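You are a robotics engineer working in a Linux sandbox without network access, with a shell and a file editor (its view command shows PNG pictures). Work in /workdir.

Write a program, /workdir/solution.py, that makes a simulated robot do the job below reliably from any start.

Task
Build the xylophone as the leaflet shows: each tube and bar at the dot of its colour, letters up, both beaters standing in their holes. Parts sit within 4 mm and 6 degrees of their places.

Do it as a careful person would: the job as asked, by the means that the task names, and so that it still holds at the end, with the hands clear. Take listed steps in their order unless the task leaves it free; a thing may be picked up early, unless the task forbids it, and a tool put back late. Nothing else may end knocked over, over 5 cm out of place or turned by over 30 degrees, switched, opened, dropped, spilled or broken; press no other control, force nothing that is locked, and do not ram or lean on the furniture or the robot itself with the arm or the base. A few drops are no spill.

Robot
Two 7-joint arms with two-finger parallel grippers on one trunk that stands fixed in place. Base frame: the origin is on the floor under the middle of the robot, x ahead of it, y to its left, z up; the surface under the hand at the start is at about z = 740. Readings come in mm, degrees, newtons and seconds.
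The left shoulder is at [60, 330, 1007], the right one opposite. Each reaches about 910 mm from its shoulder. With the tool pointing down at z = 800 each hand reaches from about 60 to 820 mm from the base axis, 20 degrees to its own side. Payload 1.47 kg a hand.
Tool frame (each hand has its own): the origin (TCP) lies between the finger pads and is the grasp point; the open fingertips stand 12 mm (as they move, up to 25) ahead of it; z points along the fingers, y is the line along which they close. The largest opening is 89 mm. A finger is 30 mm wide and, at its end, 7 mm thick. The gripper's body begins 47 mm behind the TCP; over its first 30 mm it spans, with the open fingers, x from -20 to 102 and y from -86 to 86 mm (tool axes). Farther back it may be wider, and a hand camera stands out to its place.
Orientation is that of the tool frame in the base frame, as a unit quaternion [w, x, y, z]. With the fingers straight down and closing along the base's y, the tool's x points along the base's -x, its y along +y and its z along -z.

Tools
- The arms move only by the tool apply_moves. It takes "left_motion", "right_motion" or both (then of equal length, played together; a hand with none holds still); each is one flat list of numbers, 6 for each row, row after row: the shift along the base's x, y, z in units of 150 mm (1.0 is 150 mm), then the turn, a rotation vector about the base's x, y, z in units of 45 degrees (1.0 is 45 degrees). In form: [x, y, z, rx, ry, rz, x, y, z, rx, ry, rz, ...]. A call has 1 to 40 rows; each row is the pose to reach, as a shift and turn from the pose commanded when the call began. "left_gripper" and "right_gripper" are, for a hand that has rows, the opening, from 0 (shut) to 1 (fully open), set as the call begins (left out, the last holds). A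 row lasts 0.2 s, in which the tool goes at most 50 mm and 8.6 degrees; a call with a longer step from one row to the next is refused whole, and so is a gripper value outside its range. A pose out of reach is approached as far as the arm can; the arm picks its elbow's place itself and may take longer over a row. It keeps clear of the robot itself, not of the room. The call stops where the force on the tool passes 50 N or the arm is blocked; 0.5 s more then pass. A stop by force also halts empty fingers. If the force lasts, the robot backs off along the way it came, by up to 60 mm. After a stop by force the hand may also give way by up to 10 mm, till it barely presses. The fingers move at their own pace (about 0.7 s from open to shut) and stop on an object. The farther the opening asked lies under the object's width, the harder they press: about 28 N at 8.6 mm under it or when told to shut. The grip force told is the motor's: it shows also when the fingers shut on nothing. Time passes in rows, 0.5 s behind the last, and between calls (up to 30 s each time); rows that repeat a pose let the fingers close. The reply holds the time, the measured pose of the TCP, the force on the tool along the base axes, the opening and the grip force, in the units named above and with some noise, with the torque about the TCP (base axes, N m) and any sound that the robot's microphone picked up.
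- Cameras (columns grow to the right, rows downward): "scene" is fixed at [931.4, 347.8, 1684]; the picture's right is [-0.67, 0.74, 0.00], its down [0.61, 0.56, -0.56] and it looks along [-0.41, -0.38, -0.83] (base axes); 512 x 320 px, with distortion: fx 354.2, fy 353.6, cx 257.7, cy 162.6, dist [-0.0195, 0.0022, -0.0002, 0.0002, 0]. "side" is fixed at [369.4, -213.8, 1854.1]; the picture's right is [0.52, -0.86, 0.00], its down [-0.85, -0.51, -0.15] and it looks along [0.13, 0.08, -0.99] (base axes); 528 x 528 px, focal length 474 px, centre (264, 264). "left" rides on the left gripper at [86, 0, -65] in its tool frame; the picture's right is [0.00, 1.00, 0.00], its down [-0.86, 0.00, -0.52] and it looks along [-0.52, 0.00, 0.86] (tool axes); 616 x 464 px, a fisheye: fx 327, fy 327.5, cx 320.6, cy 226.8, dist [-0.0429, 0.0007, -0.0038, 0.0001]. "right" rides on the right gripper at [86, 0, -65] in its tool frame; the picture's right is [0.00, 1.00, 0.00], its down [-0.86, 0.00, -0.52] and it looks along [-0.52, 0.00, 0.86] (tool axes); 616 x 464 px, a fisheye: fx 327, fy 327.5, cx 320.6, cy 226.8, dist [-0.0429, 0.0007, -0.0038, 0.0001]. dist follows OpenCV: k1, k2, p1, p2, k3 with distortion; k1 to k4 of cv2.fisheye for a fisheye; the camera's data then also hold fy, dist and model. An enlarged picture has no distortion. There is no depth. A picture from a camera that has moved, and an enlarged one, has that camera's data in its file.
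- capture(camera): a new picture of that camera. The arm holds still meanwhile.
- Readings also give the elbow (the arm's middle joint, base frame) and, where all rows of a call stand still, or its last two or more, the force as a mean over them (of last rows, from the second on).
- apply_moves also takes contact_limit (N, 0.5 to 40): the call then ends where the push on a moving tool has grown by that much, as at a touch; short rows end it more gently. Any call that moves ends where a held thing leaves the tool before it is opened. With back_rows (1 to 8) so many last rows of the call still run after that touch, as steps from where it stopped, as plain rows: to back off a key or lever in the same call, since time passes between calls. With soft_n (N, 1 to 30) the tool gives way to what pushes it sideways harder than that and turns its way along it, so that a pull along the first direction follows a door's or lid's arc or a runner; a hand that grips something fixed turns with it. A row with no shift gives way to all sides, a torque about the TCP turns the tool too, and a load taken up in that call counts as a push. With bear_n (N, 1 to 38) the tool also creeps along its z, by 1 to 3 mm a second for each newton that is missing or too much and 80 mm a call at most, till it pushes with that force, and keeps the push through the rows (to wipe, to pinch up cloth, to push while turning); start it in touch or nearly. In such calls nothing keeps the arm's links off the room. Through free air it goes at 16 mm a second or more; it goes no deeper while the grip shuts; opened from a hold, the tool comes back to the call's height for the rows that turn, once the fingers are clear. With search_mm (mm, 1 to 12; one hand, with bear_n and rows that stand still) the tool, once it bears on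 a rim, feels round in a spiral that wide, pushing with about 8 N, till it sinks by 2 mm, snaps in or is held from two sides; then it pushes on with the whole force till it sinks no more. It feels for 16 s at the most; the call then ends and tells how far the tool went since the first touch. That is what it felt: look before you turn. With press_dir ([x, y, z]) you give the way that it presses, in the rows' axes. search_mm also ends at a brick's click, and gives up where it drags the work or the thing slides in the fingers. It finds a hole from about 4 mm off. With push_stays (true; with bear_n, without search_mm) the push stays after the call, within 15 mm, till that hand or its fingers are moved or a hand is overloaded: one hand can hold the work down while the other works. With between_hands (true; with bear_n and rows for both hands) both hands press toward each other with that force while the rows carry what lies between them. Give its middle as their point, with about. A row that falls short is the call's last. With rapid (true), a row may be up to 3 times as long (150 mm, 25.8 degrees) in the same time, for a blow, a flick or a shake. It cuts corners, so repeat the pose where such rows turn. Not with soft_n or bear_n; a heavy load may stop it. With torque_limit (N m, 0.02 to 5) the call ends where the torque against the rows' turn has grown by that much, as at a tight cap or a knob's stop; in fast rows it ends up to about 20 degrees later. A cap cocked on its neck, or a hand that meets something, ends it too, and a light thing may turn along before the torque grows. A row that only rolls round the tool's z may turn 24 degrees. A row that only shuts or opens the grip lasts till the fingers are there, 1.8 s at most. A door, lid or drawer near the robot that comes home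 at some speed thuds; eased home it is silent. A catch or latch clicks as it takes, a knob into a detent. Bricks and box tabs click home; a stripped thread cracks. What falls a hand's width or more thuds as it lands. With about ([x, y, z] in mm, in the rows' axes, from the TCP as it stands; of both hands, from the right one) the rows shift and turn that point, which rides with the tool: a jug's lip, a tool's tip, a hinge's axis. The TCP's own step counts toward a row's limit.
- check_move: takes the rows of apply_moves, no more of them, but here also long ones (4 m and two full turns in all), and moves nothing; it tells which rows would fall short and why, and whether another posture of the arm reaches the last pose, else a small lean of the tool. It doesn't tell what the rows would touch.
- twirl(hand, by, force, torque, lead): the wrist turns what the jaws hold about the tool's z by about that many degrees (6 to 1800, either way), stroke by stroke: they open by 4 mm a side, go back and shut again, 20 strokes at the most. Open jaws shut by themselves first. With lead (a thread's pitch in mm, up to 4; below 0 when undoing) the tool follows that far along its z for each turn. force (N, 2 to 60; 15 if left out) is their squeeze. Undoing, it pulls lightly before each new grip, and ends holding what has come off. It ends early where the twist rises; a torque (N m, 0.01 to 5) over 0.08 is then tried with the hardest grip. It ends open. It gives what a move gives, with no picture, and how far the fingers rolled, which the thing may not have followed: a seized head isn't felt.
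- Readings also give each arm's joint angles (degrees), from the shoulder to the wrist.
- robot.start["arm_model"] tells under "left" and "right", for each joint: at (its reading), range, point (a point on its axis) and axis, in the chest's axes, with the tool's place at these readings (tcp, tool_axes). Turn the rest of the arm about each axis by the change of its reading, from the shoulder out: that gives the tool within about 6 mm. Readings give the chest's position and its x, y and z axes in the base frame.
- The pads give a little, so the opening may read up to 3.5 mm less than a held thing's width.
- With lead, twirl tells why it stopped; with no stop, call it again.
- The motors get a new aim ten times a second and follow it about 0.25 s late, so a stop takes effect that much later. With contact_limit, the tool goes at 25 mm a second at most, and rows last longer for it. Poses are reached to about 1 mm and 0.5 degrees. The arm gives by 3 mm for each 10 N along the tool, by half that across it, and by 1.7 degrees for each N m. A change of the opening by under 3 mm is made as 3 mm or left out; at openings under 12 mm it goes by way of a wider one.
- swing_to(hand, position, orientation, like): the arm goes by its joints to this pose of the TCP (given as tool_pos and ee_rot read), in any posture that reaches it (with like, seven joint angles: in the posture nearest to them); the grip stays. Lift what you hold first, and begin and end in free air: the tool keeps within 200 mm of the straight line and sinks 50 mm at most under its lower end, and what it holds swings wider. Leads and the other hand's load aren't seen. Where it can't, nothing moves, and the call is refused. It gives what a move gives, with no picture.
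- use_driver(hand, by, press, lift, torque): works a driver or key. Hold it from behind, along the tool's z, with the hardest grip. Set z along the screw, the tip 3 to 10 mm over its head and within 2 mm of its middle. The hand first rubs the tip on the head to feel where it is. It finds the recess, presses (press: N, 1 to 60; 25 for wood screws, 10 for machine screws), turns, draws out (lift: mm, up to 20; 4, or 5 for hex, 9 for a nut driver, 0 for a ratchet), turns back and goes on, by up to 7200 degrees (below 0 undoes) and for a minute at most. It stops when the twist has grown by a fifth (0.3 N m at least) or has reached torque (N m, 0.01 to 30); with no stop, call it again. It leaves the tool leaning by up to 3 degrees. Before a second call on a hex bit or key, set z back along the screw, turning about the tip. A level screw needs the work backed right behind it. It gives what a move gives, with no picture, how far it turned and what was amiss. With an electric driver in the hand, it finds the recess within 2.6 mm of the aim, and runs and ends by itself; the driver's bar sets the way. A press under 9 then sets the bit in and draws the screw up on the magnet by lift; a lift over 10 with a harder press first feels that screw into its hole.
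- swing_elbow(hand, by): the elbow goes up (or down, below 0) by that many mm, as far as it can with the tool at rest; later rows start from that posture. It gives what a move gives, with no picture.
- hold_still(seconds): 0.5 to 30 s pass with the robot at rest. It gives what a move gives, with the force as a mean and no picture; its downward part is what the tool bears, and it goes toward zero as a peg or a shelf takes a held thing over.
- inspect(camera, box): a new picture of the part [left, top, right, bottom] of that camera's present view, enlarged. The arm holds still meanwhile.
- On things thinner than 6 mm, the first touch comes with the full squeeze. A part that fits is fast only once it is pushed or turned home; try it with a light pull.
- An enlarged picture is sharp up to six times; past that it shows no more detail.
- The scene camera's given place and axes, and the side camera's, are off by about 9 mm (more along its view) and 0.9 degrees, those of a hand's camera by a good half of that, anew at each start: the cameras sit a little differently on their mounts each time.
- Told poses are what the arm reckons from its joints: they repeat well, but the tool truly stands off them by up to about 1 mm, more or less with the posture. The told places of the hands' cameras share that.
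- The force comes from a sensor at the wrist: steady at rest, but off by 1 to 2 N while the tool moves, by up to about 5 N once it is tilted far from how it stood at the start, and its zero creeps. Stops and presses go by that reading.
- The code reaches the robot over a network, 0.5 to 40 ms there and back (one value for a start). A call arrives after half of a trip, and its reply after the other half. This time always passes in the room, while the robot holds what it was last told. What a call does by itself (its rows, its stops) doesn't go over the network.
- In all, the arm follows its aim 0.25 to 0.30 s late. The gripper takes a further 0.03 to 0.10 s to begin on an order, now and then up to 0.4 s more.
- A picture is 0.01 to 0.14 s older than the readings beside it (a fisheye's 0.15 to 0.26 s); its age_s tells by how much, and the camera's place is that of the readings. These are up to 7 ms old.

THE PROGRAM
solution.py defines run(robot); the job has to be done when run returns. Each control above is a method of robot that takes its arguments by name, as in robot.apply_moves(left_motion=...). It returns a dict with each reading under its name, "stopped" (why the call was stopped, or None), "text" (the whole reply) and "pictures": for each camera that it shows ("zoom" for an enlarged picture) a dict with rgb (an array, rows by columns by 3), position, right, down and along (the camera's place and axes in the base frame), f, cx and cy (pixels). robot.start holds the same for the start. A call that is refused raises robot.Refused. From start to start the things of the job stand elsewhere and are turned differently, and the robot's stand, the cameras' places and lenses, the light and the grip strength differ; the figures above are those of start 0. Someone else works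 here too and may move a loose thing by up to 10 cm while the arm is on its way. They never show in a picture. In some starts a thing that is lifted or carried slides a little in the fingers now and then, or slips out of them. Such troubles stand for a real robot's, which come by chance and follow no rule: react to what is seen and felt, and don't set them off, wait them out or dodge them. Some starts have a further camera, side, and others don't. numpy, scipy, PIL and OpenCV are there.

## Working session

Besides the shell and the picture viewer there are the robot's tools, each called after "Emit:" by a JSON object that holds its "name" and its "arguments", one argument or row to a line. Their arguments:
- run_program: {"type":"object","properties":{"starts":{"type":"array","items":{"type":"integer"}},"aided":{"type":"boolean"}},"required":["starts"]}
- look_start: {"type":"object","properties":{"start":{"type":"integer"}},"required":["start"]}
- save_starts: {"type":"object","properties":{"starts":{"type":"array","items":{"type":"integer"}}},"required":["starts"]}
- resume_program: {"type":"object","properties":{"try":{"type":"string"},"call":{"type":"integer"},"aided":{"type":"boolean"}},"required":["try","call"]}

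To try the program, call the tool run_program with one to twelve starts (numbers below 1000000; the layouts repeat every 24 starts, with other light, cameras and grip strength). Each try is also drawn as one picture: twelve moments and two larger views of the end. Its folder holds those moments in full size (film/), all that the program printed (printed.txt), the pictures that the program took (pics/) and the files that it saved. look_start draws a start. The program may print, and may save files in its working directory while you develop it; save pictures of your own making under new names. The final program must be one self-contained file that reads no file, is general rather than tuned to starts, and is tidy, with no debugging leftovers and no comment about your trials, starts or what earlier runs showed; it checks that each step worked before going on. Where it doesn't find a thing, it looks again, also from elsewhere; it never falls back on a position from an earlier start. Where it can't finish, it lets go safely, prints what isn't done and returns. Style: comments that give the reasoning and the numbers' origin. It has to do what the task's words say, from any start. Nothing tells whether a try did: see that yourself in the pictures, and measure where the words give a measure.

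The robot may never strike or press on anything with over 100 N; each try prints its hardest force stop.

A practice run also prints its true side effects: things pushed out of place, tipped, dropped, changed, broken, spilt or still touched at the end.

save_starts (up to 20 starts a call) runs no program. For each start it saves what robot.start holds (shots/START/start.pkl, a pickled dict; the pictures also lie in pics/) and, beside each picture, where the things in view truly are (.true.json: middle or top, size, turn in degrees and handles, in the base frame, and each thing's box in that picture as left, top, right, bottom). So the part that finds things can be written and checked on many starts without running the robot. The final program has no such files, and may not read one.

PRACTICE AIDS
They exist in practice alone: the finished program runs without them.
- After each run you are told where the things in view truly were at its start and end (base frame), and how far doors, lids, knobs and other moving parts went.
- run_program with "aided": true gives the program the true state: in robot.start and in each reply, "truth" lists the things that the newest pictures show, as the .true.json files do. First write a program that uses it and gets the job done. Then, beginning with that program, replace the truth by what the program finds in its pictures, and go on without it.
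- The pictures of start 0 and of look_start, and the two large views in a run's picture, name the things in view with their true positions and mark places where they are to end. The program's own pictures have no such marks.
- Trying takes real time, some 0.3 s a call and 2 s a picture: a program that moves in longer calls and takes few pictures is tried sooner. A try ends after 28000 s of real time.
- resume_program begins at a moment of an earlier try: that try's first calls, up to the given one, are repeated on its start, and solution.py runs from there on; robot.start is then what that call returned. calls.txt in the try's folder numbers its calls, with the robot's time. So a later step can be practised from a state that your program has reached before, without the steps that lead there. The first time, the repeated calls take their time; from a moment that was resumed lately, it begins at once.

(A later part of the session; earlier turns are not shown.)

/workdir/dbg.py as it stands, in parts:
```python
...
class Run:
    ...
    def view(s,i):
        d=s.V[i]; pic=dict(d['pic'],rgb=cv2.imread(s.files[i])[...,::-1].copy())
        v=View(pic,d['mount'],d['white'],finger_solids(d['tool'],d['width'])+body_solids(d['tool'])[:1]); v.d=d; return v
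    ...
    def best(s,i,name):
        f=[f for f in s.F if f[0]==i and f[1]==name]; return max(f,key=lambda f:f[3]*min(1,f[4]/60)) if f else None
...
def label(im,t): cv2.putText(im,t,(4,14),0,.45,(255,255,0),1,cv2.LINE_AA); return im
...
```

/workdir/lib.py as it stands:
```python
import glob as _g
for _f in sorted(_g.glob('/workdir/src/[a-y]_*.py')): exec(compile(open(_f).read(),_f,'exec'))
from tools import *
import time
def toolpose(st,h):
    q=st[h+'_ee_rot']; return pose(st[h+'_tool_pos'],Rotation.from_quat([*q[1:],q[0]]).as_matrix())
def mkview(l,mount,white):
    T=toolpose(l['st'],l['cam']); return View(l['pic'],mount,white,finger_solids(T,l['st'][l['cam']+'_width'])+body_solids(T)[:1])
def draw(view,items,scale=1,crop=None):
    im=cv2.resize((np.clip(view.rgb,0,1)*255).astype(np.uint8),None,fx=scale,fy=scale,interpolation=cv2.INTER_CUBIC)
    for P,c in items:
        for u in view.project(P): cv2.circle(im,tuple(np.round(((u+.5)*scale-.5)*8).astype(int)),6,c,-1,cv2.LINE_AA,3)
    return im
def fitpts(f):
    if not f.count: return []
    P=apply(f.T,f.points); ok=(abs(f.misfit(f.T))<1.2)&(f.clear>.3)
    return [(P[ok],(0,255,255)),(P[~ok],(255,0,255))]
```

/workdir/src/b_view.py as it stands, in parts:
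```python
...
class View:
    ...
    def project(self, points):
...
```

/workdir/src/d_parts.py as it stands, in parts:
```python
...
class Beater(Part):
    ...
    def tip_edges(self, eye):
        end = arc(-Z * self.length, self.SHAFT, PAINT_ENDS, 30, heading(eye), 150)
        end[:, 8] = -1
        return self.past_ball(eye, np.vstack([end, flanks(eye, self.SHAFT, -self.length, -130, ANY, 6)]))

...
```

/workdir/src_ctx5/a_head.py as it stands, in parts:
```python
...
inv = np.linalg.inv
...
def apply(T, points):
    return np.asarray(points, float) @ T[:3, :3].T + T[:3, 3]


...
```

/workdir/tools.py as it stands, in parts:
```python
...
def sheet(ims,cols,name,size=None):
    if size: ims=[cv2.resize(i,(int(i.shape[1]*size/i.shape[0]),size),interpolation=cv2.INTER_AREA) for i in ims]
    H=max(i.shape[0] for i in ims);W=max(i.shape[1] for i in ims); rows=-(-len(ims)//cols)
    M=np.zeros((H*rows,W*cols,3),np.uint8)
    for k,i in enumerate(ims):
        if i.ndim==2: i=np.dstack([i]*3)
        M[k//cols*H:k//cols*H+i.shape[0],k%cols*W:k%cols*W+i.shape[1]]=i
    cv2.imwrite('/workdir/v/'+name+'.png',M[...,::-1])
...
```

```bash
cd /workdir && cat dbg.py | head -70; grep -n "INSTALL beater" runs/018_start44/log.txt; awk '/INSTALL beater 2/{f=1} f' runs/018_start44/log.txt | grep -v "^  #.*VIEW" | head -120 | cut -c1-190
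```

```text
from lib import *
import sys,os
PARTS=[*[Tube(i) for i in range(6)],*[Bar(i) for i in range(6)],Beater(0),Beater(1)]; BY={p.name:p for p in PARTS}; BY['frame']=Frame()
class Run:
    def __init__(s,name):
        s.dir=sorted(glob.glob(f'/workdir/runs/{name}*'))[0]; s.V,s.F=pickle.load(open(s.dir+'/log.pkl','rb'))
        s.files=sorted((f for f in glob.glob(s.dir+'/pics/*.png') if not os.path.basename(f).startswith('000')),key=lambda f:int(os.path.basename(f).split('_')[0]))
        s.files=s.files[len(s.files)-len(s.V):]
    def view(s,i):
        d=s.V[i]; pic=dict(d['pic'],rgb=cv2.imread(s.files[i])[...,::-1].copy())
        v=View(pic,d['mount'],d['white'],finger_solids(d['tool'],d['width'])+body_solids(d['tool'])[:1]); v.d=d; return v
    def screens(s,i,name):
        d=s.V[i]; out=[] if name=='frame' or d['frame'] is None else Frame().solids(d['frame'])
        for p,(T,_) in zip(PARTS,d['parts']):
            if T is not None and p.name!=name: out+=p.solids(T)
        return out
    def job(s,i):
        import types
        st=int(s.dir.split('start')[-1].split('_')[0]); J=Job(types.SimpleNamespace(start=pickle.load(open(f'/workdir/shots/{st%24}/start.pkl','rb'))))
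        d=s.V[i]; J.frame.T=d['frame']
        for p,(T,x) in zip(J.parts,d['parts']): p.T,p.seated=T,x
        for a in (J.left,J.right):
            T=d['tool'] if a.side==d['side'] else a.home; x,y,z,w=Rotation.from_matrix(T[:3,:3]).as_quat()
            a.readings.update({a.side+'_tool_pos':T[:3,3],a.side+'_ee_rot':[w,x,y,z],a.side+'_width':d['width']})
        J.arm=getattr(J,d['side']); J.grip=d['grip'] and Grip(*d['grip']); J.even[:]=d.get('even',30); J.block=[Solid(T,-h,h) for T,h in d.get('block',[])]; return J
    def best(s,i,name):
        f=[f for f in s.F if f[0]==i and f[1]==name]; return max(f,key=lambda f:f[3]*min(1,f[4]/60)) if f else None
def crop(v,fit,size=400,pad=1.25):
    uv=v.project(apply(fit.T,fit.points)); c=(uv.max(0)+uv.min(0))/2; r=max(20,(uv.max(0)-uv.min(0)).max()/2*pad); k=size/(2*r)
    M=np.array([[k,0,size/2-k*c[0]],[0,k,size/2-k*c[1]]]); im=cv2.warpAffine((np.clip(v.rgb,0,1)*255).astype(np.uint8),M,(size,size),flags=cv2.INTER_CUBIC)
    for P,col in fitpts(fit):
        for u in v.project(P): cv2.circle(im,tuple(np.round((u@M[:,:2].T+M[:,2])*8).astype(int)),9,col,-1,cv2.LINE_AA,3)
    return im
def label(im,t): cv2.putText(im,t,(4,14),0,.45,(255,255,0),1,cv2.LINE_AA); return im
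if __name__=='__main__':
    ims=[]; r=None
    for a in sys.argv[1:]:
        if ':' not in a: r=Run(a); continue
        i,name=a.split(':'); i=int(i); v=r.view(i); name=name.replace('_',' ')
        if not name: ims.append(label(draw(v,[]),a)); continue
        b=r.best(i,name)
        if b is None: print("no fit",a); continue
        f=Fit(v,BY[name],b[2],[.01]*6,1,r.screens(i,name)); ims.append(label(crop(v,f),f'{a} {f.support:.2f}'))
    sheet(ims,4 if max(i.shape[1] for i in ims)<500 else 3,'a')
466:INSTALL beater 1 call 300 cpu 138
502:INSTALL beater 2 call 323 cpu 141
1592:INSTALL beater 2 call 1076 cpu 1262
INSTALL beater 2 call 323 cpu 141
  #324 l apply n2  [562.3, 27.1, 1056.3] F [1.0, 0.4, 0.2] w 30.9 q [0, 5, 37, 104, -19, 51, 35] t 612.7 
  #325 l swing n0  [756.5, 230.1, 1056.8] F [0.8, 0.0, -0.2] w 30.9 q [3, 38, 5, 52, 1, 74, -7] t 614.5 
  #326 l apply n3 {'left_gripper': 0.44} [756.3, 230.0, 989.2] F [0.9, 0.0, 0.0] w 39.9 q [3, 36, 5, 67, 2, 61, -8] t 615.6 
 close v70 0.98 [758 225 916] 
  #328 l apply n8  [760.0, 253.1, 982.5] F [1.1, -0.2, 0.4] w 39.9 q [-21, 35, 25, 80, 33, 50, -55] t 619.3 
 close v71 1.0 [759 224 919] 
  #330 l apply n8  [756.0, 225.5, 990.8] F [0.8, 0.4, -0.1] w 39.9 q [5, 36, 3, 66, 0, 62, -6] t 623.0 
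 close v72 1.0 [758 224 917] 
 PICK 1.0 l az-15 tilt11 lean3 open 40 direct
  #332 l apply n15 {'contact_limit': 6, 'left_gripper': 0.44} [756.3, 225.6, 928.3] F [1.0, 0.1, -0.1] w 39.9 q [4, 41, 4, 67, 1, 60, -7] t 628.0 
  #333 l apply n3 {'left_gripper': 0.0} [756.1, 225.6, 928.0] F [0.9, 0.2, 0.0] w 23.7 q [4, 41, 4, 67, 1, 60, -7] t 629.6 
  #334 l apply n5  [755.9, 225.8, 977.6] F [0.7, -0.2, -0.2] w 23.7 q [4, 40, 4, 60, 1, 67, -7] t 631.2 
  #335 l apply n22  [610.6, -34.1, 1075.6] F [1.3, 0.2, -0.1] w 23.7 q [26, 18, 10, 84, -9, 54, 16] t 636.1 
 grip v73 0.96/25 best0.96 [1 0.3 -1.3 0 0 0] 
 frame True 0.96 72 [-0.18 -0.35 -0.01 0 0 0.16]
 tip v74 [0 0 0 0 0 0] sup 0.42 socket 0.65 [0 0] 
  #338 l apply n9  [631.4, 19.5, 1029.3] F [1.3, 0.3, 0.2] w 23.7 q [21, 16, 9, 94, -7, 45, 10] t 639.0 
 grip v75 0.96/25 best0.96 [0 -0.1 0.1 0 0 0] 
 frame True 0.81 58 [0 0 0 0 0 0]
 tip v76 [0 0 0 0 0 0] sup 0.40 socket 0.59 [0 0] 
  #341 l apply n2  [630.5, 18.7, 1026.3] F [1.3, 0.2, 0.4] w 23.7 q [21, 16, 9, 94, -7, 45, 10] t 640.4 
  #342 l apply n2  [631.4, 19.2, 1023.0] F [1.1, 0.1, 0.2] w 23.7 q [21, 16, 9, 95, -7, 44, 10] t 641.3 
  #343 l apply n9 {'contact_limit': 5} [632.5, 18.5, 1017.1] F [1.0, 0.4, 0.7] w 23.7 q [21, 17, 9, 96, -7, 43, 10] t 643.8 stopped in row 9 (left hand): the force on the tool changed by as 
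 peck MISS az-23 tilt25 lean0
  #344 l apply n2  [631.0, 19.2, 1039.5] F [0.9, 0.0, -0.1] w 23.7 q [21, 16, 9, 92, -6, 47, 9] t 644.8 
  #345 l apply n8  [610.0, -33.8, 1072.8] F [1.1, 0.3, 0.0] w 23.7 q [26, 18, 10, 85, -10, 54, 16] t 647.0 
 grip v77 0.96/25 best0.96 [0 0.1 -0.1 0 0 0] 
 frame True 1.0 81 [0.7 0.27 0.06 0 0 0.03]
 tip v78 [0 0 0 0 0 0] sup 0.48 socket 0.68 [-0.5 -0.3] 
  #348 l apply n9  [631.0, 19.1, 1029.9] F [1.1, 0.0, 0.1] w 23.7 q [21, 16, 9, 94, -7, 45, 10] t 649.8 
 grip v79 0.96/25 best0.96 [0 -0.1 0.2 0 0 0] 
 frame True 0.85 55 [0 0 0 0 0 0]
 tip v80 [0 0 0 0 0 0] sup 0.39 socket 0.37 [0 0] 
  #351 l apply n2  [631.3, 18.9, 1027.0] F [1.3, 0.0, 0.0] w 23.7 q [21, 16, 9, 94, -7, 45, 10] t 651.2 
  #352 l apply n2  [631.3, 19.4, 1023.0] F [1.4, 0.3, 0.2] w 23.7 q [21, 17, 9, 94, -7, 45, 10] t 652.2 
  #353 l apply n9 {'contact_limit': 5} [631.7, 18.7, 1017.7] F [1.4, 0.2, 1.0] w 23.7 q [21, 16, 9, 96, -7, 42, 10] t 654.5 stopped in row 9 (left hand): the force on the tool changed by as 
 peck MISS az-24 tilt25 lean0
  #354 l apply n2  [631.7, 19.3, 1039.4] F [1.3, 0.1, 0.2] w 23.7 q [21, 16, 9, 92, -7, 47, 10] t 655.5 
  #355 l apply n8  [609.2, -33.8, 1073.7] F [1.3, 0.2, 0.2] w 23.7 q [26, 18, 10, 85, -10, 54, 16] t 657.7 
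 grip v81 0.96/25 best0.96 [0 0.1 0.1 0 0 0] 
 frame True 1.0 79 [0.44 0.27 0.01 0 0 0]
 tip v82 [0 0 0 0 0 0] sup 0.41 socket 0.67 [-0.4 -0.4] 
  #358 l apply n9  [631.6, 19.5, 1029.4] F [1.2, 0.0, 0.3] w 23.7 q [21, 16, 9, 94, -7, 45, 10] t 660.5 
 grip v83 1.00/25 best1.00 [0.3 0 -0.2 0 0 0] 
 frame True 0.89 58 [0 0 0 0 0 0]
 tip v84 [0 0 0 0 0 0] sup 0.39 socket 0.68 [0.2 -0.3] 
  #361 l apply n2  [631.0, 18.0, 1026.5] F [1.3, 0.0, 0.2] w 23.7 q [21, 16, 9, 94, -7, 44, 10] t 662.0 
  #362 l apply n2  [632.0, 19.4, 1023.5] F [1.1, 0.1, 0.2] w 23.7 q [21, 16, 9, 94, -7, 44, 10] t 663.0 
  #363 l apply n10 {'contact_limit': 5} [632.0, 18.3, 1017.9] F [1.1, -0.1, 0.6] w 23.7 q [21, 17, 9, 95, -7, 43, 10] t 665.4 stopped in row 9 (left hand): the force on the tool changed by a
 peck MISS az-23 tilt24 lean0
  #364 l apply n2  [630.5, 19.1, 1039.0] F [1.4, 0.1, 0.4] w 23.7 q [21, 16, 9, 92, -7, 48, 10] t 666.3 
  #365 l apply n8  [610.4, -33.5, 1073.6] F [1.3, 0.3, -0.1] w 23.7 q [26, 18, 10, 84, -10, 54, 16] t 668.5 
 grip v85 0.96/26 best0.96 [-0.2 0.3 -0.2 0 0 0] 
 frame True 1.0 70 [0.06 0.74 -0.03 0 0 0.06]
 tip v86 [0 0 0 0 0 0] sup 0.40 socket 0.72 [-0.4 -0.6] 
  #368 l apply n9  [630.9, 18.8, 1029.6] F [1.4, 0.0, 0.1] w 23.7 q [20, 16, 9, 94, -7, 44, 10] t 671.3 
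 grip v87 0.96/25 best1.00 [0.2 -0.6 0.1 0 0 0] 
 frame True 0.8 60 [0 0 0 0 0 0]
 tip v88 [0 0 0 0 0 0] sup 0.42 socket 0.02 [0 0] 
  #371 l apply n2  [631.1, 19.1, 1026.3] F [1.3, 0.3, 0.0] w 23.7 q [21, 16, 9, 94, -7, 45, 10] t 672.8 
  #372 l apply n2  [630.3, 18.3, 1022.7] F [1.2, 0.3, 0.0] w 23.7 q [21, 16, 9, 95, -7, 44, 10] t 673.7 
  #373 l apply n9 {'contact_limit': 5} [631.6, 18.8, 1018.1] F [0.9, -0.1, 0.7] w 23.7 q [20, 17, 9, 95, -7, 43, 10] t 676.0 stopped in row 8 (left hand): the force on the tool changed by as
 peck MISS az-23 tilt24 lean0
  #374 l apply n2  [630.0, 17.6, 1039.1] F [1.2, 0.2, 0.0] w 23.7 q [21, 16, 9, 92, -7, 47, 10] t 676.9 
  #375 l apply n8  [609.2, -33.9, 1073.3] F [1.2, 0.1, -0.1] w 23.7 q [25, 18, 10, 85, -10, 54, 16] t 679.1 
 grip v89 1.00/25 best1.00 [-0.1 0.3 -0.2 0 0 0] 
 frame True 1.0 79 [0.45 0.61 0.03 0 0 -0.07]
 tip v90 [0 0 0 0 0 0] sup 0.35 socket 0.72 [-0.4 -0.3] 
  #378 l apply n9  [631.9, 19.5, 1028.4] F [1.0, 0.2, 0.1] w 23.7 q [20, 16, 9, 94, -7, 45, 10] t 682.0 
 grip v91 1.00/26 best1.00 [-0.2 -0.1 0.4 0 0 0] 
 frame True 0.87 54 [0 0 0 0 0 0]
 tip v92 [0 0 0 0 0 0] sup 0.44 socket 0.70 [0.1 -0.3] 
  #381 l apply n2  [631.0, 19.0, 1027.6] F [1.1, 0.2, 0.0] w 23.7 q [20, 16, 9, 94, -7, 45, 10] t 683.5 
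  #382 l apply n2  [631.2, 18.3, 1022.4] F [1.0, 0.1, 0.1] w 23.7 q [21, 16, 9, 95, -7, 44, 10] t 684.5 
  #383 l apply n9 {'contact_limit': 5} [630.9, 18.8, 1017.7] F [0.9, 0.2, 0.7] w 23.7 q [21, 17, 9, 95, -7, 44, 10] t 686.8 stopped in row 9 (left hand): the force on the tool changed by as 
 peck MISS az-23 tilt24 lean-0
  #384 l apply n2  [631.7, 18.6, 1040.1] F [1.2, 0.0, -0.3] w 23.7 q [21, 16, 9, 92, -7, 47, 10] t 687.9 
  #385 l apply n8  [609.0, -34.0, 1072.9] F [1.2, 0.0, -0.2] w 23.7 q [26, 18, 10, 85, -10, 54, 16] t 690.1 
 grip v93 0.96/25 best0.96 [0 0.2 -0.1 0 0 0] 
 frame True 1.0 79 [0.41 0.7 0.02 0 0 -0.02]
 tip v94 [0 0 0 0 0 0] sup 0.39 socket 0.67 [-0.8 -0.3] 
  #388 l apply n9  [631.7, 19.5, 1029.6] F [1.2, 0.0, -0.1] w 23.7 q [20, 16, 9, 94, -6, 45, 9] t 693.0 
 grip v95 0.96/26 best0.96 [0.1 -0.1 -0.2 0 0 0] 
 frame True 0.8 59 [0 0 0 0 0 0]
 tip v96 [0 0 0 0 0 0] sup 0.46 socket 0.38 [0 0] 
  #391 l apply n2  [631.2, 18.5, 1026.0] F [1.4, 0.1, -0.1] w 23.7 q [20, 16, 9, 94, -7, 45, 10] t 694.5 
  #392 l apply n2  [630.5, 19.1, 1023.5] F [1.1, 0.2, 0.1] w 23.7 q [20, 16, 9, 95, -7, 44, 10] t 695.5 
  #393 l apply n10 {'contact_limit': 5} [631.2, 18.0, 1017.7] F [1.4, -0.2, 0.6] w 23.7 q [21, 16, 9, 95, -8, 43, 10] t 697.9 stopped in row 9 (left hand): the force on the tool changed by a
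 peck MISS az-23 tilt24 lean-0
  #394 l apply n2  [629.8, 19.0, 1038.7] F [1.2, 0.2, 0.0] w 23.7 q [20, 16, 9, 92, -7, 47, 10] t 698.9 
  #395 l apply n8  [609.7, -33.3, 1073.8] F [0.8, 0.3, -0.1] w 23.7 q [25, 18, 10, 85, -10, 54, 16] t 701.0 
 grip v97 0.96/25 best0.96 [0 0.1 0.3 0 0 0] 
 frame True 1.0 82 [0.63 0.1 -0.08 0 0 -0.02]
 tip v98 [0 0 0 0 0 0] sup 0.40 socket 0.70 [-0.6 -0.4] 
  #398 l apply n9  [631.4, 19.3, 1029.3] F [1.2, 0.2, 0.1] w 23.7 q [20, 16, 9, 94, -7, 45, 10] t 704.0 
 grip v99 1.00/25 best1.00 [0 0 -0.1 0 0 0] 
 frame True 0.85 54 [0 0 0 0 0 0]
 tip v100 [0 0 0 0 0 0] sup 0.42 socket 0.70 [0.1 0] 
  #401 l apply n2  [631.2, 17.9, 1026.1] F [1.3, 0.0, 0.1] w 23.7 q [20, 16, 9, 94, -7, 45, 10] t 705.4 
  #402 l apply n2  [630.7, 19.0, 1023.7] F [1.2, 0.2, -0.2] w 23.7 q [20, 16, 9, 95, -7, 44, 10] t 706.3 
  #403 l apply n10 {'contact_limit': 5} [631.8, 17.8, 1017.9] F [1.3, 0.1, 0.6] w 23.7 q [20, 17, 9, 95, -7, 43, 10] t 708.7 stopped in row 9 (left hand): the force on the tool changed by as
 peck MISS az-23 tilt24 lean-0
  #404 l apply n2  [630.1, 18.8, 1039.1] F [1.1, 0.3, 0.0] w 23.7 q [20, 16, 9, 92, -7, 47, 10] t 709.7 
  #405 l apply n8  [610.0, -33.5, 1073.6] F [1.2, 0.1, -0.1] w 23.7 q [25, 18, 11, 85, -10, 53, 16] t 711.9 
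 grip v101 0.96/25 best0.96 [-0.1 0.1 0.4 0 0 0] 
 frame True 1.0 79 [0.43 0.68 0.06 0 0 0.13]
 tip v102 [0 0 0 0 0 0] sup 0.38 socket 0.73 [-0.2 -0.1] 
  #408 l apply n9  [631.6, 19.6, 1028.8] F [1.1, 0.1, 0.0] w 23.7 q [20, 16, 9, 94, -7, 45, 10] t 714.7 
 grip v103 1.00/25 best1.00 [0 -0.2 -0.8 0 0 0] 
 frame True 0.91 57 [0 0 0 0 0 0]
 tip v104 [0 0 0 0 0 0] sup 0.41 socket 0.73 [-0.1 -1] 
  #411 l apply n2  [630.7, 17.8, 1026.9] F [1.1, 0.1, -0.2] w 23.7 q [21, 16, 9, 94, -8, 45, 11] t 716.2 
  #412 l apply n2  [631.0, 17.8, 1022.6] F [0.9, 0.0, 0.2] w 23.7 q [20, 16, 9, 95, -7, 44, 10] t 717.2 
  #413 l apply n9 {'contact_limit': 5} [631.4, 17.8, 1018.1] F [1.2, 0.2, 0.5] w 23.7 q [20, 17, 9, 95, -7, 43, 10] t 719.4 stopped in row 8 (left hand): the force on the tool changed by as 
 peck MISS az-23 tilt24 lean0
  #414 l apply n2  [631.0, 18.3, 1039.1] F [1.3, 0.1, -0.2] w 23.7 q [20, 16, 9, 92, -7, 48, 10] t 720.4 
  #415 l apply n8  [610.2, -34.3, 1072.7] F [1.5, 0.3, -0.2] w 23.7 q [25, 18, 11, 84, -10, 54, 17] t 722.5 
 grip v105 1.00/26 best1.00 [0 0.3 0.4 0 0 0] 
 frame True 1.0 78 [0.32 0.76 -0.01 0 0 -0.05]
```

```bash
cd /workdir && export OMP_NUM_THREADS=1 && cat > t26.py <<'EOF'
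from dbg import *
# beater tip views: run view... draws the enlarged picture with the model's tip at the believed pose
ims=[]; r=None
for a in sys.argv[1:]:
    if not a.isdigit() or a.startswith('0'): r=Run(a); continue
    i=int(a); v=r.view(i); d=v.d; b=BY['beater 1']
    im=(np.clip(v.rgb,0,1)*255).astype(np.uint8).copy()
    if d['grip'] is not None:
        T=d['tool']@d['grip'][0]
        for u in v.project(apply(T,b.tip_edges(apply(inv(T),v.eye))[:,:3])): cv2.circle(im,tuple(np.round(u*8).astype(int)),8,(0,255,0),-1,cv2.LINE_AA,3)
    f=r.best(i,'tip')
    if f is not None:
        T=f[2]
        for u in v.project(apply(T,b.tip_edges(apply(inv(T),v.eye))[:,:3])): cv2.circle(im,tuple(np.round(u*8).astype(int)),8,(255,0,0),-1,cv2.LINE_AA,3)
    im=cv2.resize(im,(500,int(500*im.shape[0]/im.shape[1])))
    ims.append(label(im,f'{i} {f[3] if f else 0:.2f}'))
sheet(ims,3,'a')
EOF
python3 t26.py 018_start44 73 74 75 76 78 80
```

```text
(no output)
```

View /workdir/v/a.png

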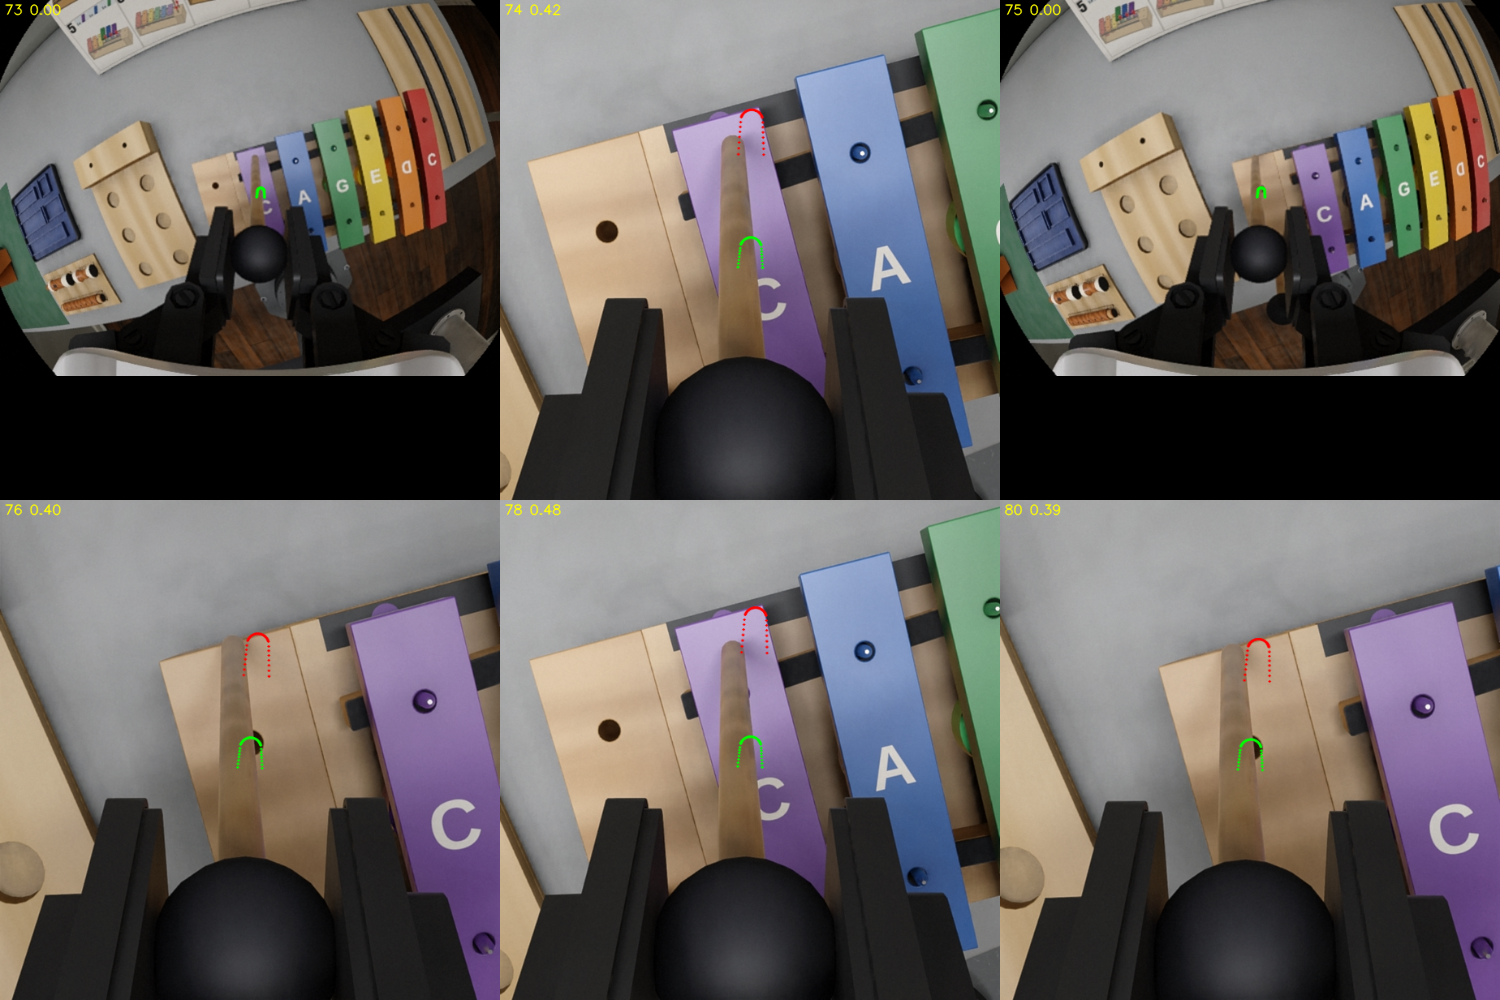

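```bash
cd /workdir && for s in 58 62; do echo == $s; awk '/INSTALL beater 1/{f=1} f' runs/018_start$s/log.txt | grep -v "^  #\|^ spot\|^ frame True" | head -75 | cut -c1-130; done; awk '/INSTALL beater 2/{f=1} f' runs/018_start44/log.txt | grep -v "^  #" | head -8
```

```text
== 58
INSTALL beater 1 call 376 cpu 206
 close v83 1.0 [711 325 917] 
 PICK 3.2 l az-44 tilt70 lean-9 open 40 direct
 grip v84 1.00/27 best1.00 [1.6 0.5 -0.2 0 0 0] 
 tip v85 [0 0 0 0 0 0] sup 0.43 socket 0.00 [0 0] 
 grip v86 0.88/26 best0.88 [0 0 0 0 0 0] 
 tip v87 [0 0 0 0 0 0] sup 0.38 socket 1.00 [-1.5 -0.8] 
 peck in az-77 tilt62 lean0
   TEXT ['heard: thud']
 let go [680 -185 1006] tilt 1
 CHECK-NO v88 beater 1 0.3 [2.8 2.7 -0.4 0 0 0] 
SETBACK #400 it isn't seen in its place
 close v90 0.91 [743 -274 752] 
 close v91 0.94 [741 -273 757] 
 PICK 9.9 r az-6 tilt8 lean-1 open 40 STAGE
SETBACK #415 the fingers met something on the way down
 close v93 0.95 [746 -274 767] 
 close v94 0.88 [743 -274 759] 
 close v95 0.91 [744 -273 764] 
 close v96 0.9 [742 -275 758] 
 PICK 7.3 r az-4 tilt-13 lean-10 open 23 direct
 grip v97 1.00/40 best1.00 [0.6 1.4 -1 0 0 0] 
 tip v98 [0 0 0 0 -4.3 0.1] sup 0.75 socket 0.00 [0 0] 
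 grip v99 1.00/40 best1.00 [0.2 0.2 0.2 0 0 0] 
 tip v100 [0 0 0 0 -0.2 0.1] sup 0.94 socket 1.00 [-2 0.6] 
 peck in az-32 tilt74 lean1
 let go [680 -180 963] tilt 0
 CHECK-NO v101 beater 1 0.0 [-0.5 -1 0.6 0 0 0] 
SETBACK #448 it isn't seen in its place
 CHECK v103 beater 1 1.0 [0.6 2.7 -1.4 0 0 0] 
 close v103 0.91 [681 -183 963] 
INSTALL beater 2 call 458 cpu 233
 close v104 1.0 [710 242 916] 
 PICK 1.4 l az15 tilt11 lean-3 open 40 direct
 grip v105 1.00/25 best1.00 [1.5 0.7 -1.9 0 0 0] 
 tip v106 [0 0 0 0 0 0] sup 0.36 socket 0.82 [-0.3 -0.2] 
 grip v107 1.00/26 best1.00 [0.1 0.3 0.1 0 0 0] 
 tip v108 [0 0 0 0 0 0] sup 0.32 socket 0.65 [0.1 0.2] 
 peck in az-33 tilt24 lean0
 let go [611 -180 964] tilt 0
 CHECK-NO v109 beater 2 0.27 [7.4 2.9 0.2 0 0 0] 
SETBACK #482 it isn't seen in its place
 close v111 0.8 [528 -207 751] 
 close v112 0.95 [525 -206 753] 
 PICK 5.9 r az-39 tilt56 lean-0 open 40 direct
 grip v113 1.00/26 best1.00 [-0.6 1.2 -0.6 0 0 0] 
 tip v114 [0 0 0 0 0 0] sup 0.44 socket 0.00 [0 0] 
 grip v115 1.00/28 best1.00 [-0.2 -0.4 0 0 0 0] 
 tip v116 [0 0 0 0.5 -0.3 -0.4] sup 0.67 socket 0.58 [0 0] 
 peck in az-77 tilt-35 lean1
 let go [611 -180 963] tilt 0
 CHECK v117 beater 2 0.93 [-3.2 -1.4 0.2 0 0 0] 
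 CHECK v119 red bar 0.89 [0.8 -0.4 -0.1 0.2 0.1 0.3] 
 CHECK v119 orange bar 0.85 [0.9 0.4 0.3 0.5 -0.9 -0.3] 
 CHECK v119 yellow bar 0.97 [0.5 0.3 0.7 -0.5 -1.2 -0.5] 
 CHECK v120 green bar 0.97 [1.3 -0.8 -0.6 -0.2 1.1 0.5] 
 CHECK v120 blue bar 1.0 [0.6 -0.8 -1.7 0.1 0.4 0.5] 
 CHECK v120 purple bar 0.97 [0.9 -0.7 0.1 0.5 -0.7 0.2] 
 CHECK v121 beater 1 1.0 [0.4 3.1 -1.9 0 0 0] 
 CHECK v121 beater 2 1.0 [-3.5 -2.4 -2.2 0 0 0] 
END call 534 cpu 245
== 62
INSTALL beater 1 call 593 cpu 1536
 close v142 1.0 [757 340 916] 
 PICK 3.6 l az71 tilt65 lean26 open 40 direct
 grip v143 0.96/25 best0.96 [3.3 0.4 1.4 0 0 0] 
 tip v144 [0 0 0 0 0 0] sup 0.53 socket 0.41 [0 0] 
 grip v145 0.96/26 best0.96 [-0.3 0.2 -0.3 0 0 0] 
 tip v146 [0 0 0 0 0 0] sup 0.49 socket 1.00 [-0.5 2.2] 
 peck in az23 tilt61 lean0
 let go [809 55 964] tilt 0
 CHECK-NO v147 beater 1 0.17 [0.1 0.4 0 0 0 0] 
SETBACK #617 it isn't seen in its place
 close v149 0.85 [812 141 754] 
 close v150 0.66 [812 139 752] 
 close v151 0.37 False 
 SPOT v152 beater 1 0.88 [812 141 752] 
 close v153 0.8 [812 141 751] 
 close v154 0.94 [808 142 756] 
 PICK 17.3 l az-109 tilt4 lean-29 open 15 STAGE
SETBACK #646 the fingers shut to 0 mm, not 7
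 close v156 0.91 [814 139 753] 
 close v157 0.87 [810 141 752] 
 close v158 0.95 [811 140 752] 
 close v159 0.85 [811 140 753] 
 PICK 10.4 l az-111 tilt20 lean-28 open 23 STAGE
SETBACK #665 the fingers shut to 0 mm, not 7
 close v161 0.96 [811 140 752] 
 close v162 0.83 [813 139 753] 
 close v163 0.89 [811 150 762] 
 close v164 0.93 [813 145 759] 
 PICK 9.7 l az72 tilt-1 lean16 open 40 STAGE
 grip v165 0.50/26 best0.92 [-4.3 0.8 7.4 0 0 0] 
 let go [524 264 752] tilt 87
 close v166 0.82 [523 261 754] 
 close v167 0.87 [525 262 754] 
 close v168 0.82 [524 261 754] 
 close v169 0.82 [525 262 754] 
 PICK 8.4 l az-73 tilt-8 lean2 open 23 STAGE
SETBACK #710 the fingers shut to 0 mm, not 7
 close v171 0.79 [527 262 754] 
 close v172 0.89 [525 263 752] 
 close v173 0.79 [526 264 752] 
 PICK 6.2 l az-125 tilt-31 lean1 open 40 direct
 grip v174 1.00/26 best1.00 [0.9 1.1 -1.4 0 0 0] 
 tip v175 [0 0 0 -0.3 -6.2 -0.7] sup 0.91 socket 0.00 [0 0] 
 grip v176 1.00/26 best1.00 [0.4 -0.2 -0.1 0 0 0] 
 tip v177 [0 0 0 0 0 0] sup 0.98 socket 1.00 [-0.5 0.5] 
 peck in az-67 tilt67 lean-1
 let go [809 56 963] tilt 0
 CHECK v178 beater 1 1.0 [0.1 -1.8 -1.1 0 0 0] 
INSTALL beater 2 call 745 cpu 1667
 close v179 0.92 [757 421 915] 
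 PICK 5.6 l az-30 tilt61 lean0 open 40 direct
 grip v180 0.99/26 best0.99 [1.9 0.8 -0.9 0 0 0] 
 tip v181 [0 0 0 0 0 0] sup 0.48 socket 0.00 [0 0] 
 grip v182 1.00/26 best1.00 [0.3 -0.1 -0.2 0 0 0] 
 tip v183 [0 0 0 0 0 0] sup 0.50 socket 0.79 [-1 1.4] 
 peck MISS az-66 tilt61 lean-0
 grip v184 0.96/26 best0.96 [0.1 0 0.6 0 0 0] 
 tip v185 [0 0 0 0 0 0] sup 0.46 socket 0.00 [0 0] 
 grip v186 1.00/26 best1.00 [-0.4 0.1 0 0 0 0] 
 tip v187 [0 0 0 0 0 0] sup 0.41 socket 0.27 [0 0] 
 peck MISS az8 tilt61 lean0
 grip v188 0.96/26 best0.96 [0 0.1 -0.2 0 0 0] 
 tip v189 [0 0 0 0 0 0] sup 0.49 socket 0.00 [0 0] 
 grip v190 1.00/26 best1.00 [0.2 -0.2 0.2 0 0 0] 
 tip v191 [0 0 0 0 0 0] sup 0.41 socket 0.40 [0 0] 
 peck MISS az9 tilt62 lean-0
 grip v192 1.00/26 best1.00 [0.1 0.1 -0.3 0 0 0] 
 tip v193 [0 0 0 0 0 0] sup 0.43 socket 0.00 [0 0] 
 grip v194 1.00/26 best1.00 [-0.5 -0.2 0.2 0 0 0] 
 tip v195 [0 0 0 0 0 0] sup 0.40 socket 0.31 [0 0] 
 peck MISS az9 tilt61 lean-0
 grip v196 1.00/26 best1.00 [0.4 0.3 -0.1 0 0 0] 
 tip v197 [0 0 0 -0.9 -3.2 -1.8] sup 0.99 socket 0.00 [0 0] 
 grip v198 0.96/26 best0.96 [0 0 0 0 0 0] 
INSTALL beater 2 call 323 cpu 141
 close v70 0.98 [758 225 916] 
 close v71 1.0 [759 224 919] 
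 close v72 1.0 [758 224 917] 
 PICK 1.0 l az-15 tilt11 lean3 open 40 direct
 grip v73 0.96/25 best0.96 [1 0.3 -1.3 0 0 0] 
 frame True 0.96 72 [-0.18 -0.35 -0.01 0 0 0.16]
 tip v74 [0 0 0 0 0 0] sup 0.42 socket 0.65 [0 0] 
```

```bash
cd /workdir && for d in runs/01[5-8]_start*; do echo "== $d $(tail -1 $d/log.txt)"; awk '/^INSTALL/{p=$2" "$3} /^SETBACK/{ $1="";$2=""; print "   " p ":" $0}' $d/log.txt | sort | uniq -c | cut -c1-100; done
```

```text
== runs/015_start6 END call 393 cpu 56
      6    purple bar:  the fingers met something on the way down
== runs/016_start24 END call 370 cpu 56
== runs/016_start25 END call 496 cpu 187
      1    orange bar:  the fingers shut to 0 mm, not 34
      1    purple bar:  it can't be put there as it is held
== runs/016_start30 END call 838 cpu 132
      1    orange tube:  the fingers met something on the way down
      1    orange tube:  the left arm was stopped: stopped in row 4 (left hand): the held thing left
      1    red bar:  it doesn't go in
== runs/016_start34 END call 443 cpu 54
      1    orange bar:  the fingers shut to 0 mm, not 34
== runs/016_start35 END call 1569 cpu 1348
      1    purple bar:  it couldn't be seen clearly
      6    purple bar:  the fingers met something on the way down
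      5    purple bar:  the frame isn't seen where it was
      1    purple bar:  the left arm was stopped: stopped in row 16 (left hand): the held thing left
      2    yellow bar:  it doesn't go in
      3    yellow bar:  it wasn't found
      2    yellow bar:  the fingers met something on the way down
      4    yellow bar:  the frame isn't seen where it was
== runs/016_start39 END call 387 cpu 47
== runs/016_start45 END call 918 cpu 1341
      2    purple tube:  the fingers met something on the way down
      2    yellow tube:  it couldn't be seen clearly
      2    yellow tube:  it wasn't found
      1    yellow tube:  the left arm was stopped: stopped in row 4 (left hand): the held thing left
== runs/016_start47 END call 550 cpu 116
      1    yellow tube:  it couldn't be seen clearly
      1    yellow tube:  the fingers met something on the way down
      1    yellow tube:  the left arm was stopped: stopped in row 7 (left hand): the held thing left
== runs/017_start26 END call 373 cpu 145
== runs/017_start36 END call 369 cpu 138
== runs/017_start37 END call 563 cpu 164
      1    :  the robot refused: it found no way there; nothing moved
      1    green tube:  the left arm was stopped: stopped in row 10 (left hand): the held thing left
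      1    red tube:  it doesn't go in
== runs/017_start38 END call 761 cpu 479
      2    orange bar:  the fingers met something on the way down
      1    orange bar:  the fingers shut to 0 mm, not 24
      2    orange bar:  the fingers shut to 0 mm, not 34
      1    orange bar:  the fingers shut to 0 mm, not 35
      1    orange bar:  the fingers shut to 14 mm, not 24
      5    orange bar:  the fingertips didn't meet it
== runs/017_start43 END call 387 cpu 129
== runs/017_start59 END call 447 cpu 157
      1    purple bar:  it can't be put there as it is held
      1    purple bar:  the fingers met something on the way down
      1    purple bar:  the left arm was stopped: stopped in row 4 (left hand): the held thing left 
== runs/018_start42 END call 361 cpu 110
== runs/018_start44 END call 1103 cpu 1264
      1    beater 2:  it doesn't go in
      6    beater 2:  no hand has room and reach to take it
      9    beater 2:  the fingers met something on the way down
      2    beater 2:  the fingers shut to 0 mm, not 24
      4    beater 2:  the fingers shut to 0 mm, not 7
== runs/018_start58 END call 534 cpu 245
      2    beater 1:  it isn't seen in its place
      1    beater 1:  the fingers met something on the way down
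      1    beater 2:  it isn't seen in its place
      2    orange bar:  the fingers met something on the way down
      1    orange bar:  the fingers shut to 0 mm, not 34
      1    orange bar:  the right arm was stopped: stopped in row 3 (right hand): the held thing lef
== runs/018_start61 END call 391 cpu 93
== runs/018_start62 END call 1061 cpu 2627
      1    beater 1:  it isn't seen in its place
      3    beater 1:  the fingers shut to 0 mm, not 7
      6    blue tube:  it wasn't found
      1    blue tube:  the left arm was stopped: stopped in row 4 (left hand): the held thing left t
      1    purple bar:  the right arm was stopped: stopped in row 4 (right hand): the held thing lef
      1    yellow tube:  the left arm was stopped: stopped in row 10 (left hand): the held thing lef
== runs/018_start71 END call 536 cpu 497
      1    blue bar:  the right arm was stopped: stopped in row 6 (right hand): the held thing left 
      1    green bar:  the right arm was stopped: stopped in row 8 (right hand): the held thing left
      6    orange bar:  no hand has room and reach to take it
      1    orange bar:  the arm doesn't reach there
      1    orange bar:  the right arm was stopped: stopped in row 5 (right hand): the held thing lef
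      1    red bar:  the right arm was stopped: stopped in row 4 (right hand): the held thing left t
      1    yellow bar:  the right arm was stopped: stopped in row 4 (right hand): the held thing lef
```

```bash
cd /workdir && for d in runs/01[6-8]_start*; do grep -B3 "held thing left" $d/log.txt | grep "^  #" | cut -c1-125 | sed "s/^/${d#runs\/} /" ; done | awk '{$0=$0; sub(/ q \[[^]]*\]/,""); print}' | cut -c1-150
```

```text
016_start30   #77 l apply n8 {'contact_limit': 6} [491.0, 158.2, 829.2] F [0.1, -0.1, 0.1] w 49.3 t 122
016_start30   #78 l apply n3 {'left_gripper': 0.0} [491.0, 158.2, 829.4] F [-0.1, -0.1, 0.4] w 32.0 t 1
016_start30   #79 l apply n4  [490.6, 158.3, 859.8] F [-0.2, -0.2, -0.5] w 32.0 t 125.8 
016_start30   #80 l apply n20  [513.1, 144.9, 889.9] F [0.0, 0.0, -0.1] w 0.0 t 127.0 stopped in row 4 (
016_start35   #1550 l apply n8 {'contact_limit': 6} [516.7, 256.3, 775.5] F [-0.7, 0.2, -1.2] w 48.0 t
016_start35   #1551 l apply n3 {'left_gripper': 0.0} [516.7, 256.3, 775.5] F [-0.5, 0.5, -1.2] w 32.4 
016_start35   #1552 l apply n4  [517.0, 256.7, 805.8] F [-0.7, 0.4, -1.9] w 32.4 t 3521.0 
016_start35   #1553 l apply n22  [651.9, 171.7, 938.4] F [-0.6, 0.1, -1.4] w 0.0 t 3524.7 stopped in row
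016_start45   #101 l apply n2 {'left_gripper': 0.55} [631.5, 241.0, 857.6] F [0.4, -0.1, 0.2] w 49.1 t 17
016_start45   #102 l apply n8 {'contact_limit': 6} [631.4, 241.7, 825.0] F [0.1, 0.0, 0.4] w 49.1 t 172.2
016_start45   #103 l apply n3 {'left_gripper': 0.0} [631.4, 241.6, 825.0] F [0.3, 0.0, 0.4] w 32.1 t 173.
016_start45   #104 l apply n4  [630.9, 242.1, 855.4] F [0.3, -0.2, 0.1] w 0.0 t 174.8 stopped in row 4 (
016_start47   #102 l apply n8 {'contact_limit': 6} [535.8, 97.5, 821.5] F [-0.7, 0.0, -0.8] w 48.8 t 1
016_start47   #103 l apply n3 {'left_gripper': 0.0} [535.6, 97.1, 821.7] F [-1.0, -0.1, -0.8] w 32.7 t
016_start47   #104 l apply n4  [536.2, 97.5, 851.5] F [-0.6, 0.1, -1.3] w 32.7 t 162.7 
016_start47   #105 l apply n21  [570.8, 74.5, 928.7] F [-0.5, 0.1, -0.6] w 0.0 t 164.4 stopped in row 7 
017_start37   #263 l apply n13 {'contact_limit': 6, 'left_gripper': 0.55} [621.1, 315.0, 815.2] F [0.8, -1.0, 0.6] w 48.8 q [38, 29, -31,
017_start37   #264 l apply n3 {'left_gripper': 0.0} [621.1, 315.0, 815.4] F [0.9, -0.9, 0.8] w 33.3 t 4
017_start37   #265 l apply n4  [621.4, 315.3, 844.6] F [1.1, -1.1, -0.1] w 33.3 t 437.7 
017_start37   #266 l apply n22  [641.6, 193.8, 897.7] F [0.8, -0.8, 0.3] w 0.0 t 440.1 stopped in row 1
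017_start38   #208 r apply n14 {'contact_limit': 6, 'right_gripper': 0.57} [805.1, -151.9, 781.2] F [0.4, 0.1, 1.0] w 51.2 q [31, 71, -28
017_start38   #209 r apply n3 {'right_gripper': 0.0} [806.2, -150.9, 787.4] F [0.1, -0.2, 2.3] w 0.0 t 46
017_start38   #680 r apply n15 {'contact_limit': 6, 'right_gripper': 0.56} [800.9, -190.5, 776.8] F [-1.9, 0.0, 4.3] w 51.2 q [-2, 65, 18
017_start38   #681 r apply n3 {'right_gripper': 0.0} [802.4, -189.8, 780.2] F [-0.3, 0.4, 2.4] w 0.0 t 14
017_start59   #339 l apply n15 {'contact_limit': 6, 'left_gripper': 0.54} [528.7, 219.6, 778.6] F [-0.6, -0.2, 1.0] w 47.6 q [22, 17, -6,
017_start59   #340 l apply n3 {'left_gripper': 0.0} [528.7, 219.5, 778.9] F [-0.2, -0.3, 1.9] w 31.9 t 
017_start59   #341 l apply n4  [528.3, 219.5, 808.3] F [-0.6, 0.0, 1.0] w 0.0 t 640.2 stopped in row 4 
018_start58   #245 r apply n14 {'contact_limit': 6, 'right_gripper': 0.67} [812.3, -348.3, 777.0] F [-0.4, -1.1, 0.3] w 58.8 q [-19, 73, 
018_start58   #246 r apply n3 {'right_gripper': 0.0} [813.5, -349.3, 780.7] F [1.8, -1.5, 4.0] w 33.3 t 4
018_start58   #247 r apply n4  [812.5, -348.1, 802.5] F [-0.3, -1.1, 0.4] w 0.0 t 490.4 stopped in row 3 
018_start62   #125 l apply n13 {'contact_limit': 6, 'left_gripper': 0.55} [688.5, 230.0, 821.4] F [0.2, 0.1, -0.1] w 48.7 q [-19, 39, 24,
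018_start62   #126 l apply n3 {'left_gripper': 0.0} [688.7, 229.8, 822.0] F [-0.1, 0.2, -0.1] w 32.9 t 4
018_start62   #127 l apply n4  [688.6, 230.0, 851.5] F [0.1, 0.2, -1.1] w 32.9 t 430.8 
018_start62   #128 l apply n19  [652.3, 139.9, 946.0] F [-0.7, 0.7, -0.3] w 0.0 t 433.3 stopped in row 1
018_start62   #218 l apply n14 {'contact_limit': 6, 'left_gripper': 0.55} [487.8, 458.6, 803.7] F [-0.6, -0.2, 0.6] w 48.7 q [-11, 10, -1
018_start62   #219 l apply n3 {'left_gripper': 0.0} [487.7, 458.7, 803.8] F [-0.3, -0.1, 0.7] w 32.9 
018_start62   #220 l apply n4  [487.9, 459.1, 833.8] F [-0.3, -0.5, 0.5] w 0.0 t 743.9 stopped in row 
018_start62   #559 r apply n15 {'contact_limit': 6, 'right_gripper': 0.54} [746.1, -241.4, 780.6] F [1.1, -0.8, 3.1] w 48.0 q [-23, 67, 3
018_start62   #560 r apply n3 {'right_gripper': 0.0} [746.2, -241.4, 780.9] F [1.3, -0.5, 4.0] w 31.9 t
018_start62   #561 r apply n4  [746.1, -240.6, 810.4] F [0.9, -0.9, 3.3] w 31.9 t 2214.8 
018_start62   #562 r apply n22  [746.5, -206.4, 838.2] F [1.0, -0.8, 3.4] w 0.0 t 2216.1 stopped in row 
018_start71   #195 r apply n15 {'contact_limit': 6, 'right_gripper': 0.48} [631.5, -364.1, 784.4] F [0.4, 0.0, 0.2] w 42.5 q [-27, 32, 17
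018_start71   #196 r apply n3 {'right_gripper': 0.0} [631.5, -364.3, 784.6] F [1.1, 0.4, 1.4] w 33.9 t
018_start71   #197 r apply n4  [630.8, -364.3, 814.8] F [0.6, 0.2, 0.7] w 0.0 t 352.8 stopped in row 4
018_start71   #239 r apply n22  [758.9, -49.9, 964.6] F [0.7, -2.7, 3.2] w 32.0 t 442.6 
018_start71   #240 r apply n2  [757.4, -41.4, 967.3] F [0.9, -7.7, 5.9] w 32.0 t 443.6 
018_start71   #241 r apply n22  [727.8, 4.1, 945.1] F [0.1, 0.0, 0.1] w 0.0 t 445.4 stopped in row 5 (rig
018_start71   #313 r apply n14 {'contact_limit': 6, 'right_gripper': 0.56} [516.7, -355.9, 784.4] F [0.4, -0.1, 0.3] w 49.9 q [7, 17, -21
018_start71   #314 r apply n3 {'right_gripper': 0.0} [516.7, -355.9, 784.4] F [0.8, -0.1, 1.1] w 33.5 t
018_start71   #315 r apply n4  [516.2, -356.0, 814.1] F [0.5, 0.1, 0.3] w 0.0 t 807.5 stopped in row 4 
018_start71   #352 r apply n13 {'contact_limit': 6, 'right_gripper': 0.54} [694.9, -367.5, 781.3] F [0.5, 0.4, 0.4] w 48.0 q [-29, 51, 24
018_start71   #353 r apply n3 {'right_gripper': 0.0} [694.9, -367.5, 781.5] F [0.8, 0.4, 0.7] w 32.0 t 
018_start71   #354 r apply n4  [694.8, -367.6, 812.2] F [0.0, 0.5, -0.1] w 32.0 t 871.0 
018_start71   #355 r apply n22  [688.6, -268.5, 855.5] F [0.4, 0.6, 0.7] w 0.0 t 872.9 stopped in row 8
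018_start71   #392 r apply n15 {'contact_limit': 6, 'right_gripper': 0.54} [578.5, -361.1, 781.6] F [0.4, 0.2, 0.6] w 48.0 q [-26, 30, 14
018_start71   #393 r apply n3 {'right_gripper': 0.0} [578.6, -361.1, 781.8] F [0.8, 0.3, 0.7] w 32.0 t
018_start71   #394 r apply n4  [578.5, -361.5, 811.2] F [0.4, 0.6, -0.2] w 32.0 t 931.0 
018_start71   #395 r apply n22  [588.5, -297.1, 844.4] F [0.3, 0.2, 0.3] w 0.0 t 932.5 stopped in row 
```

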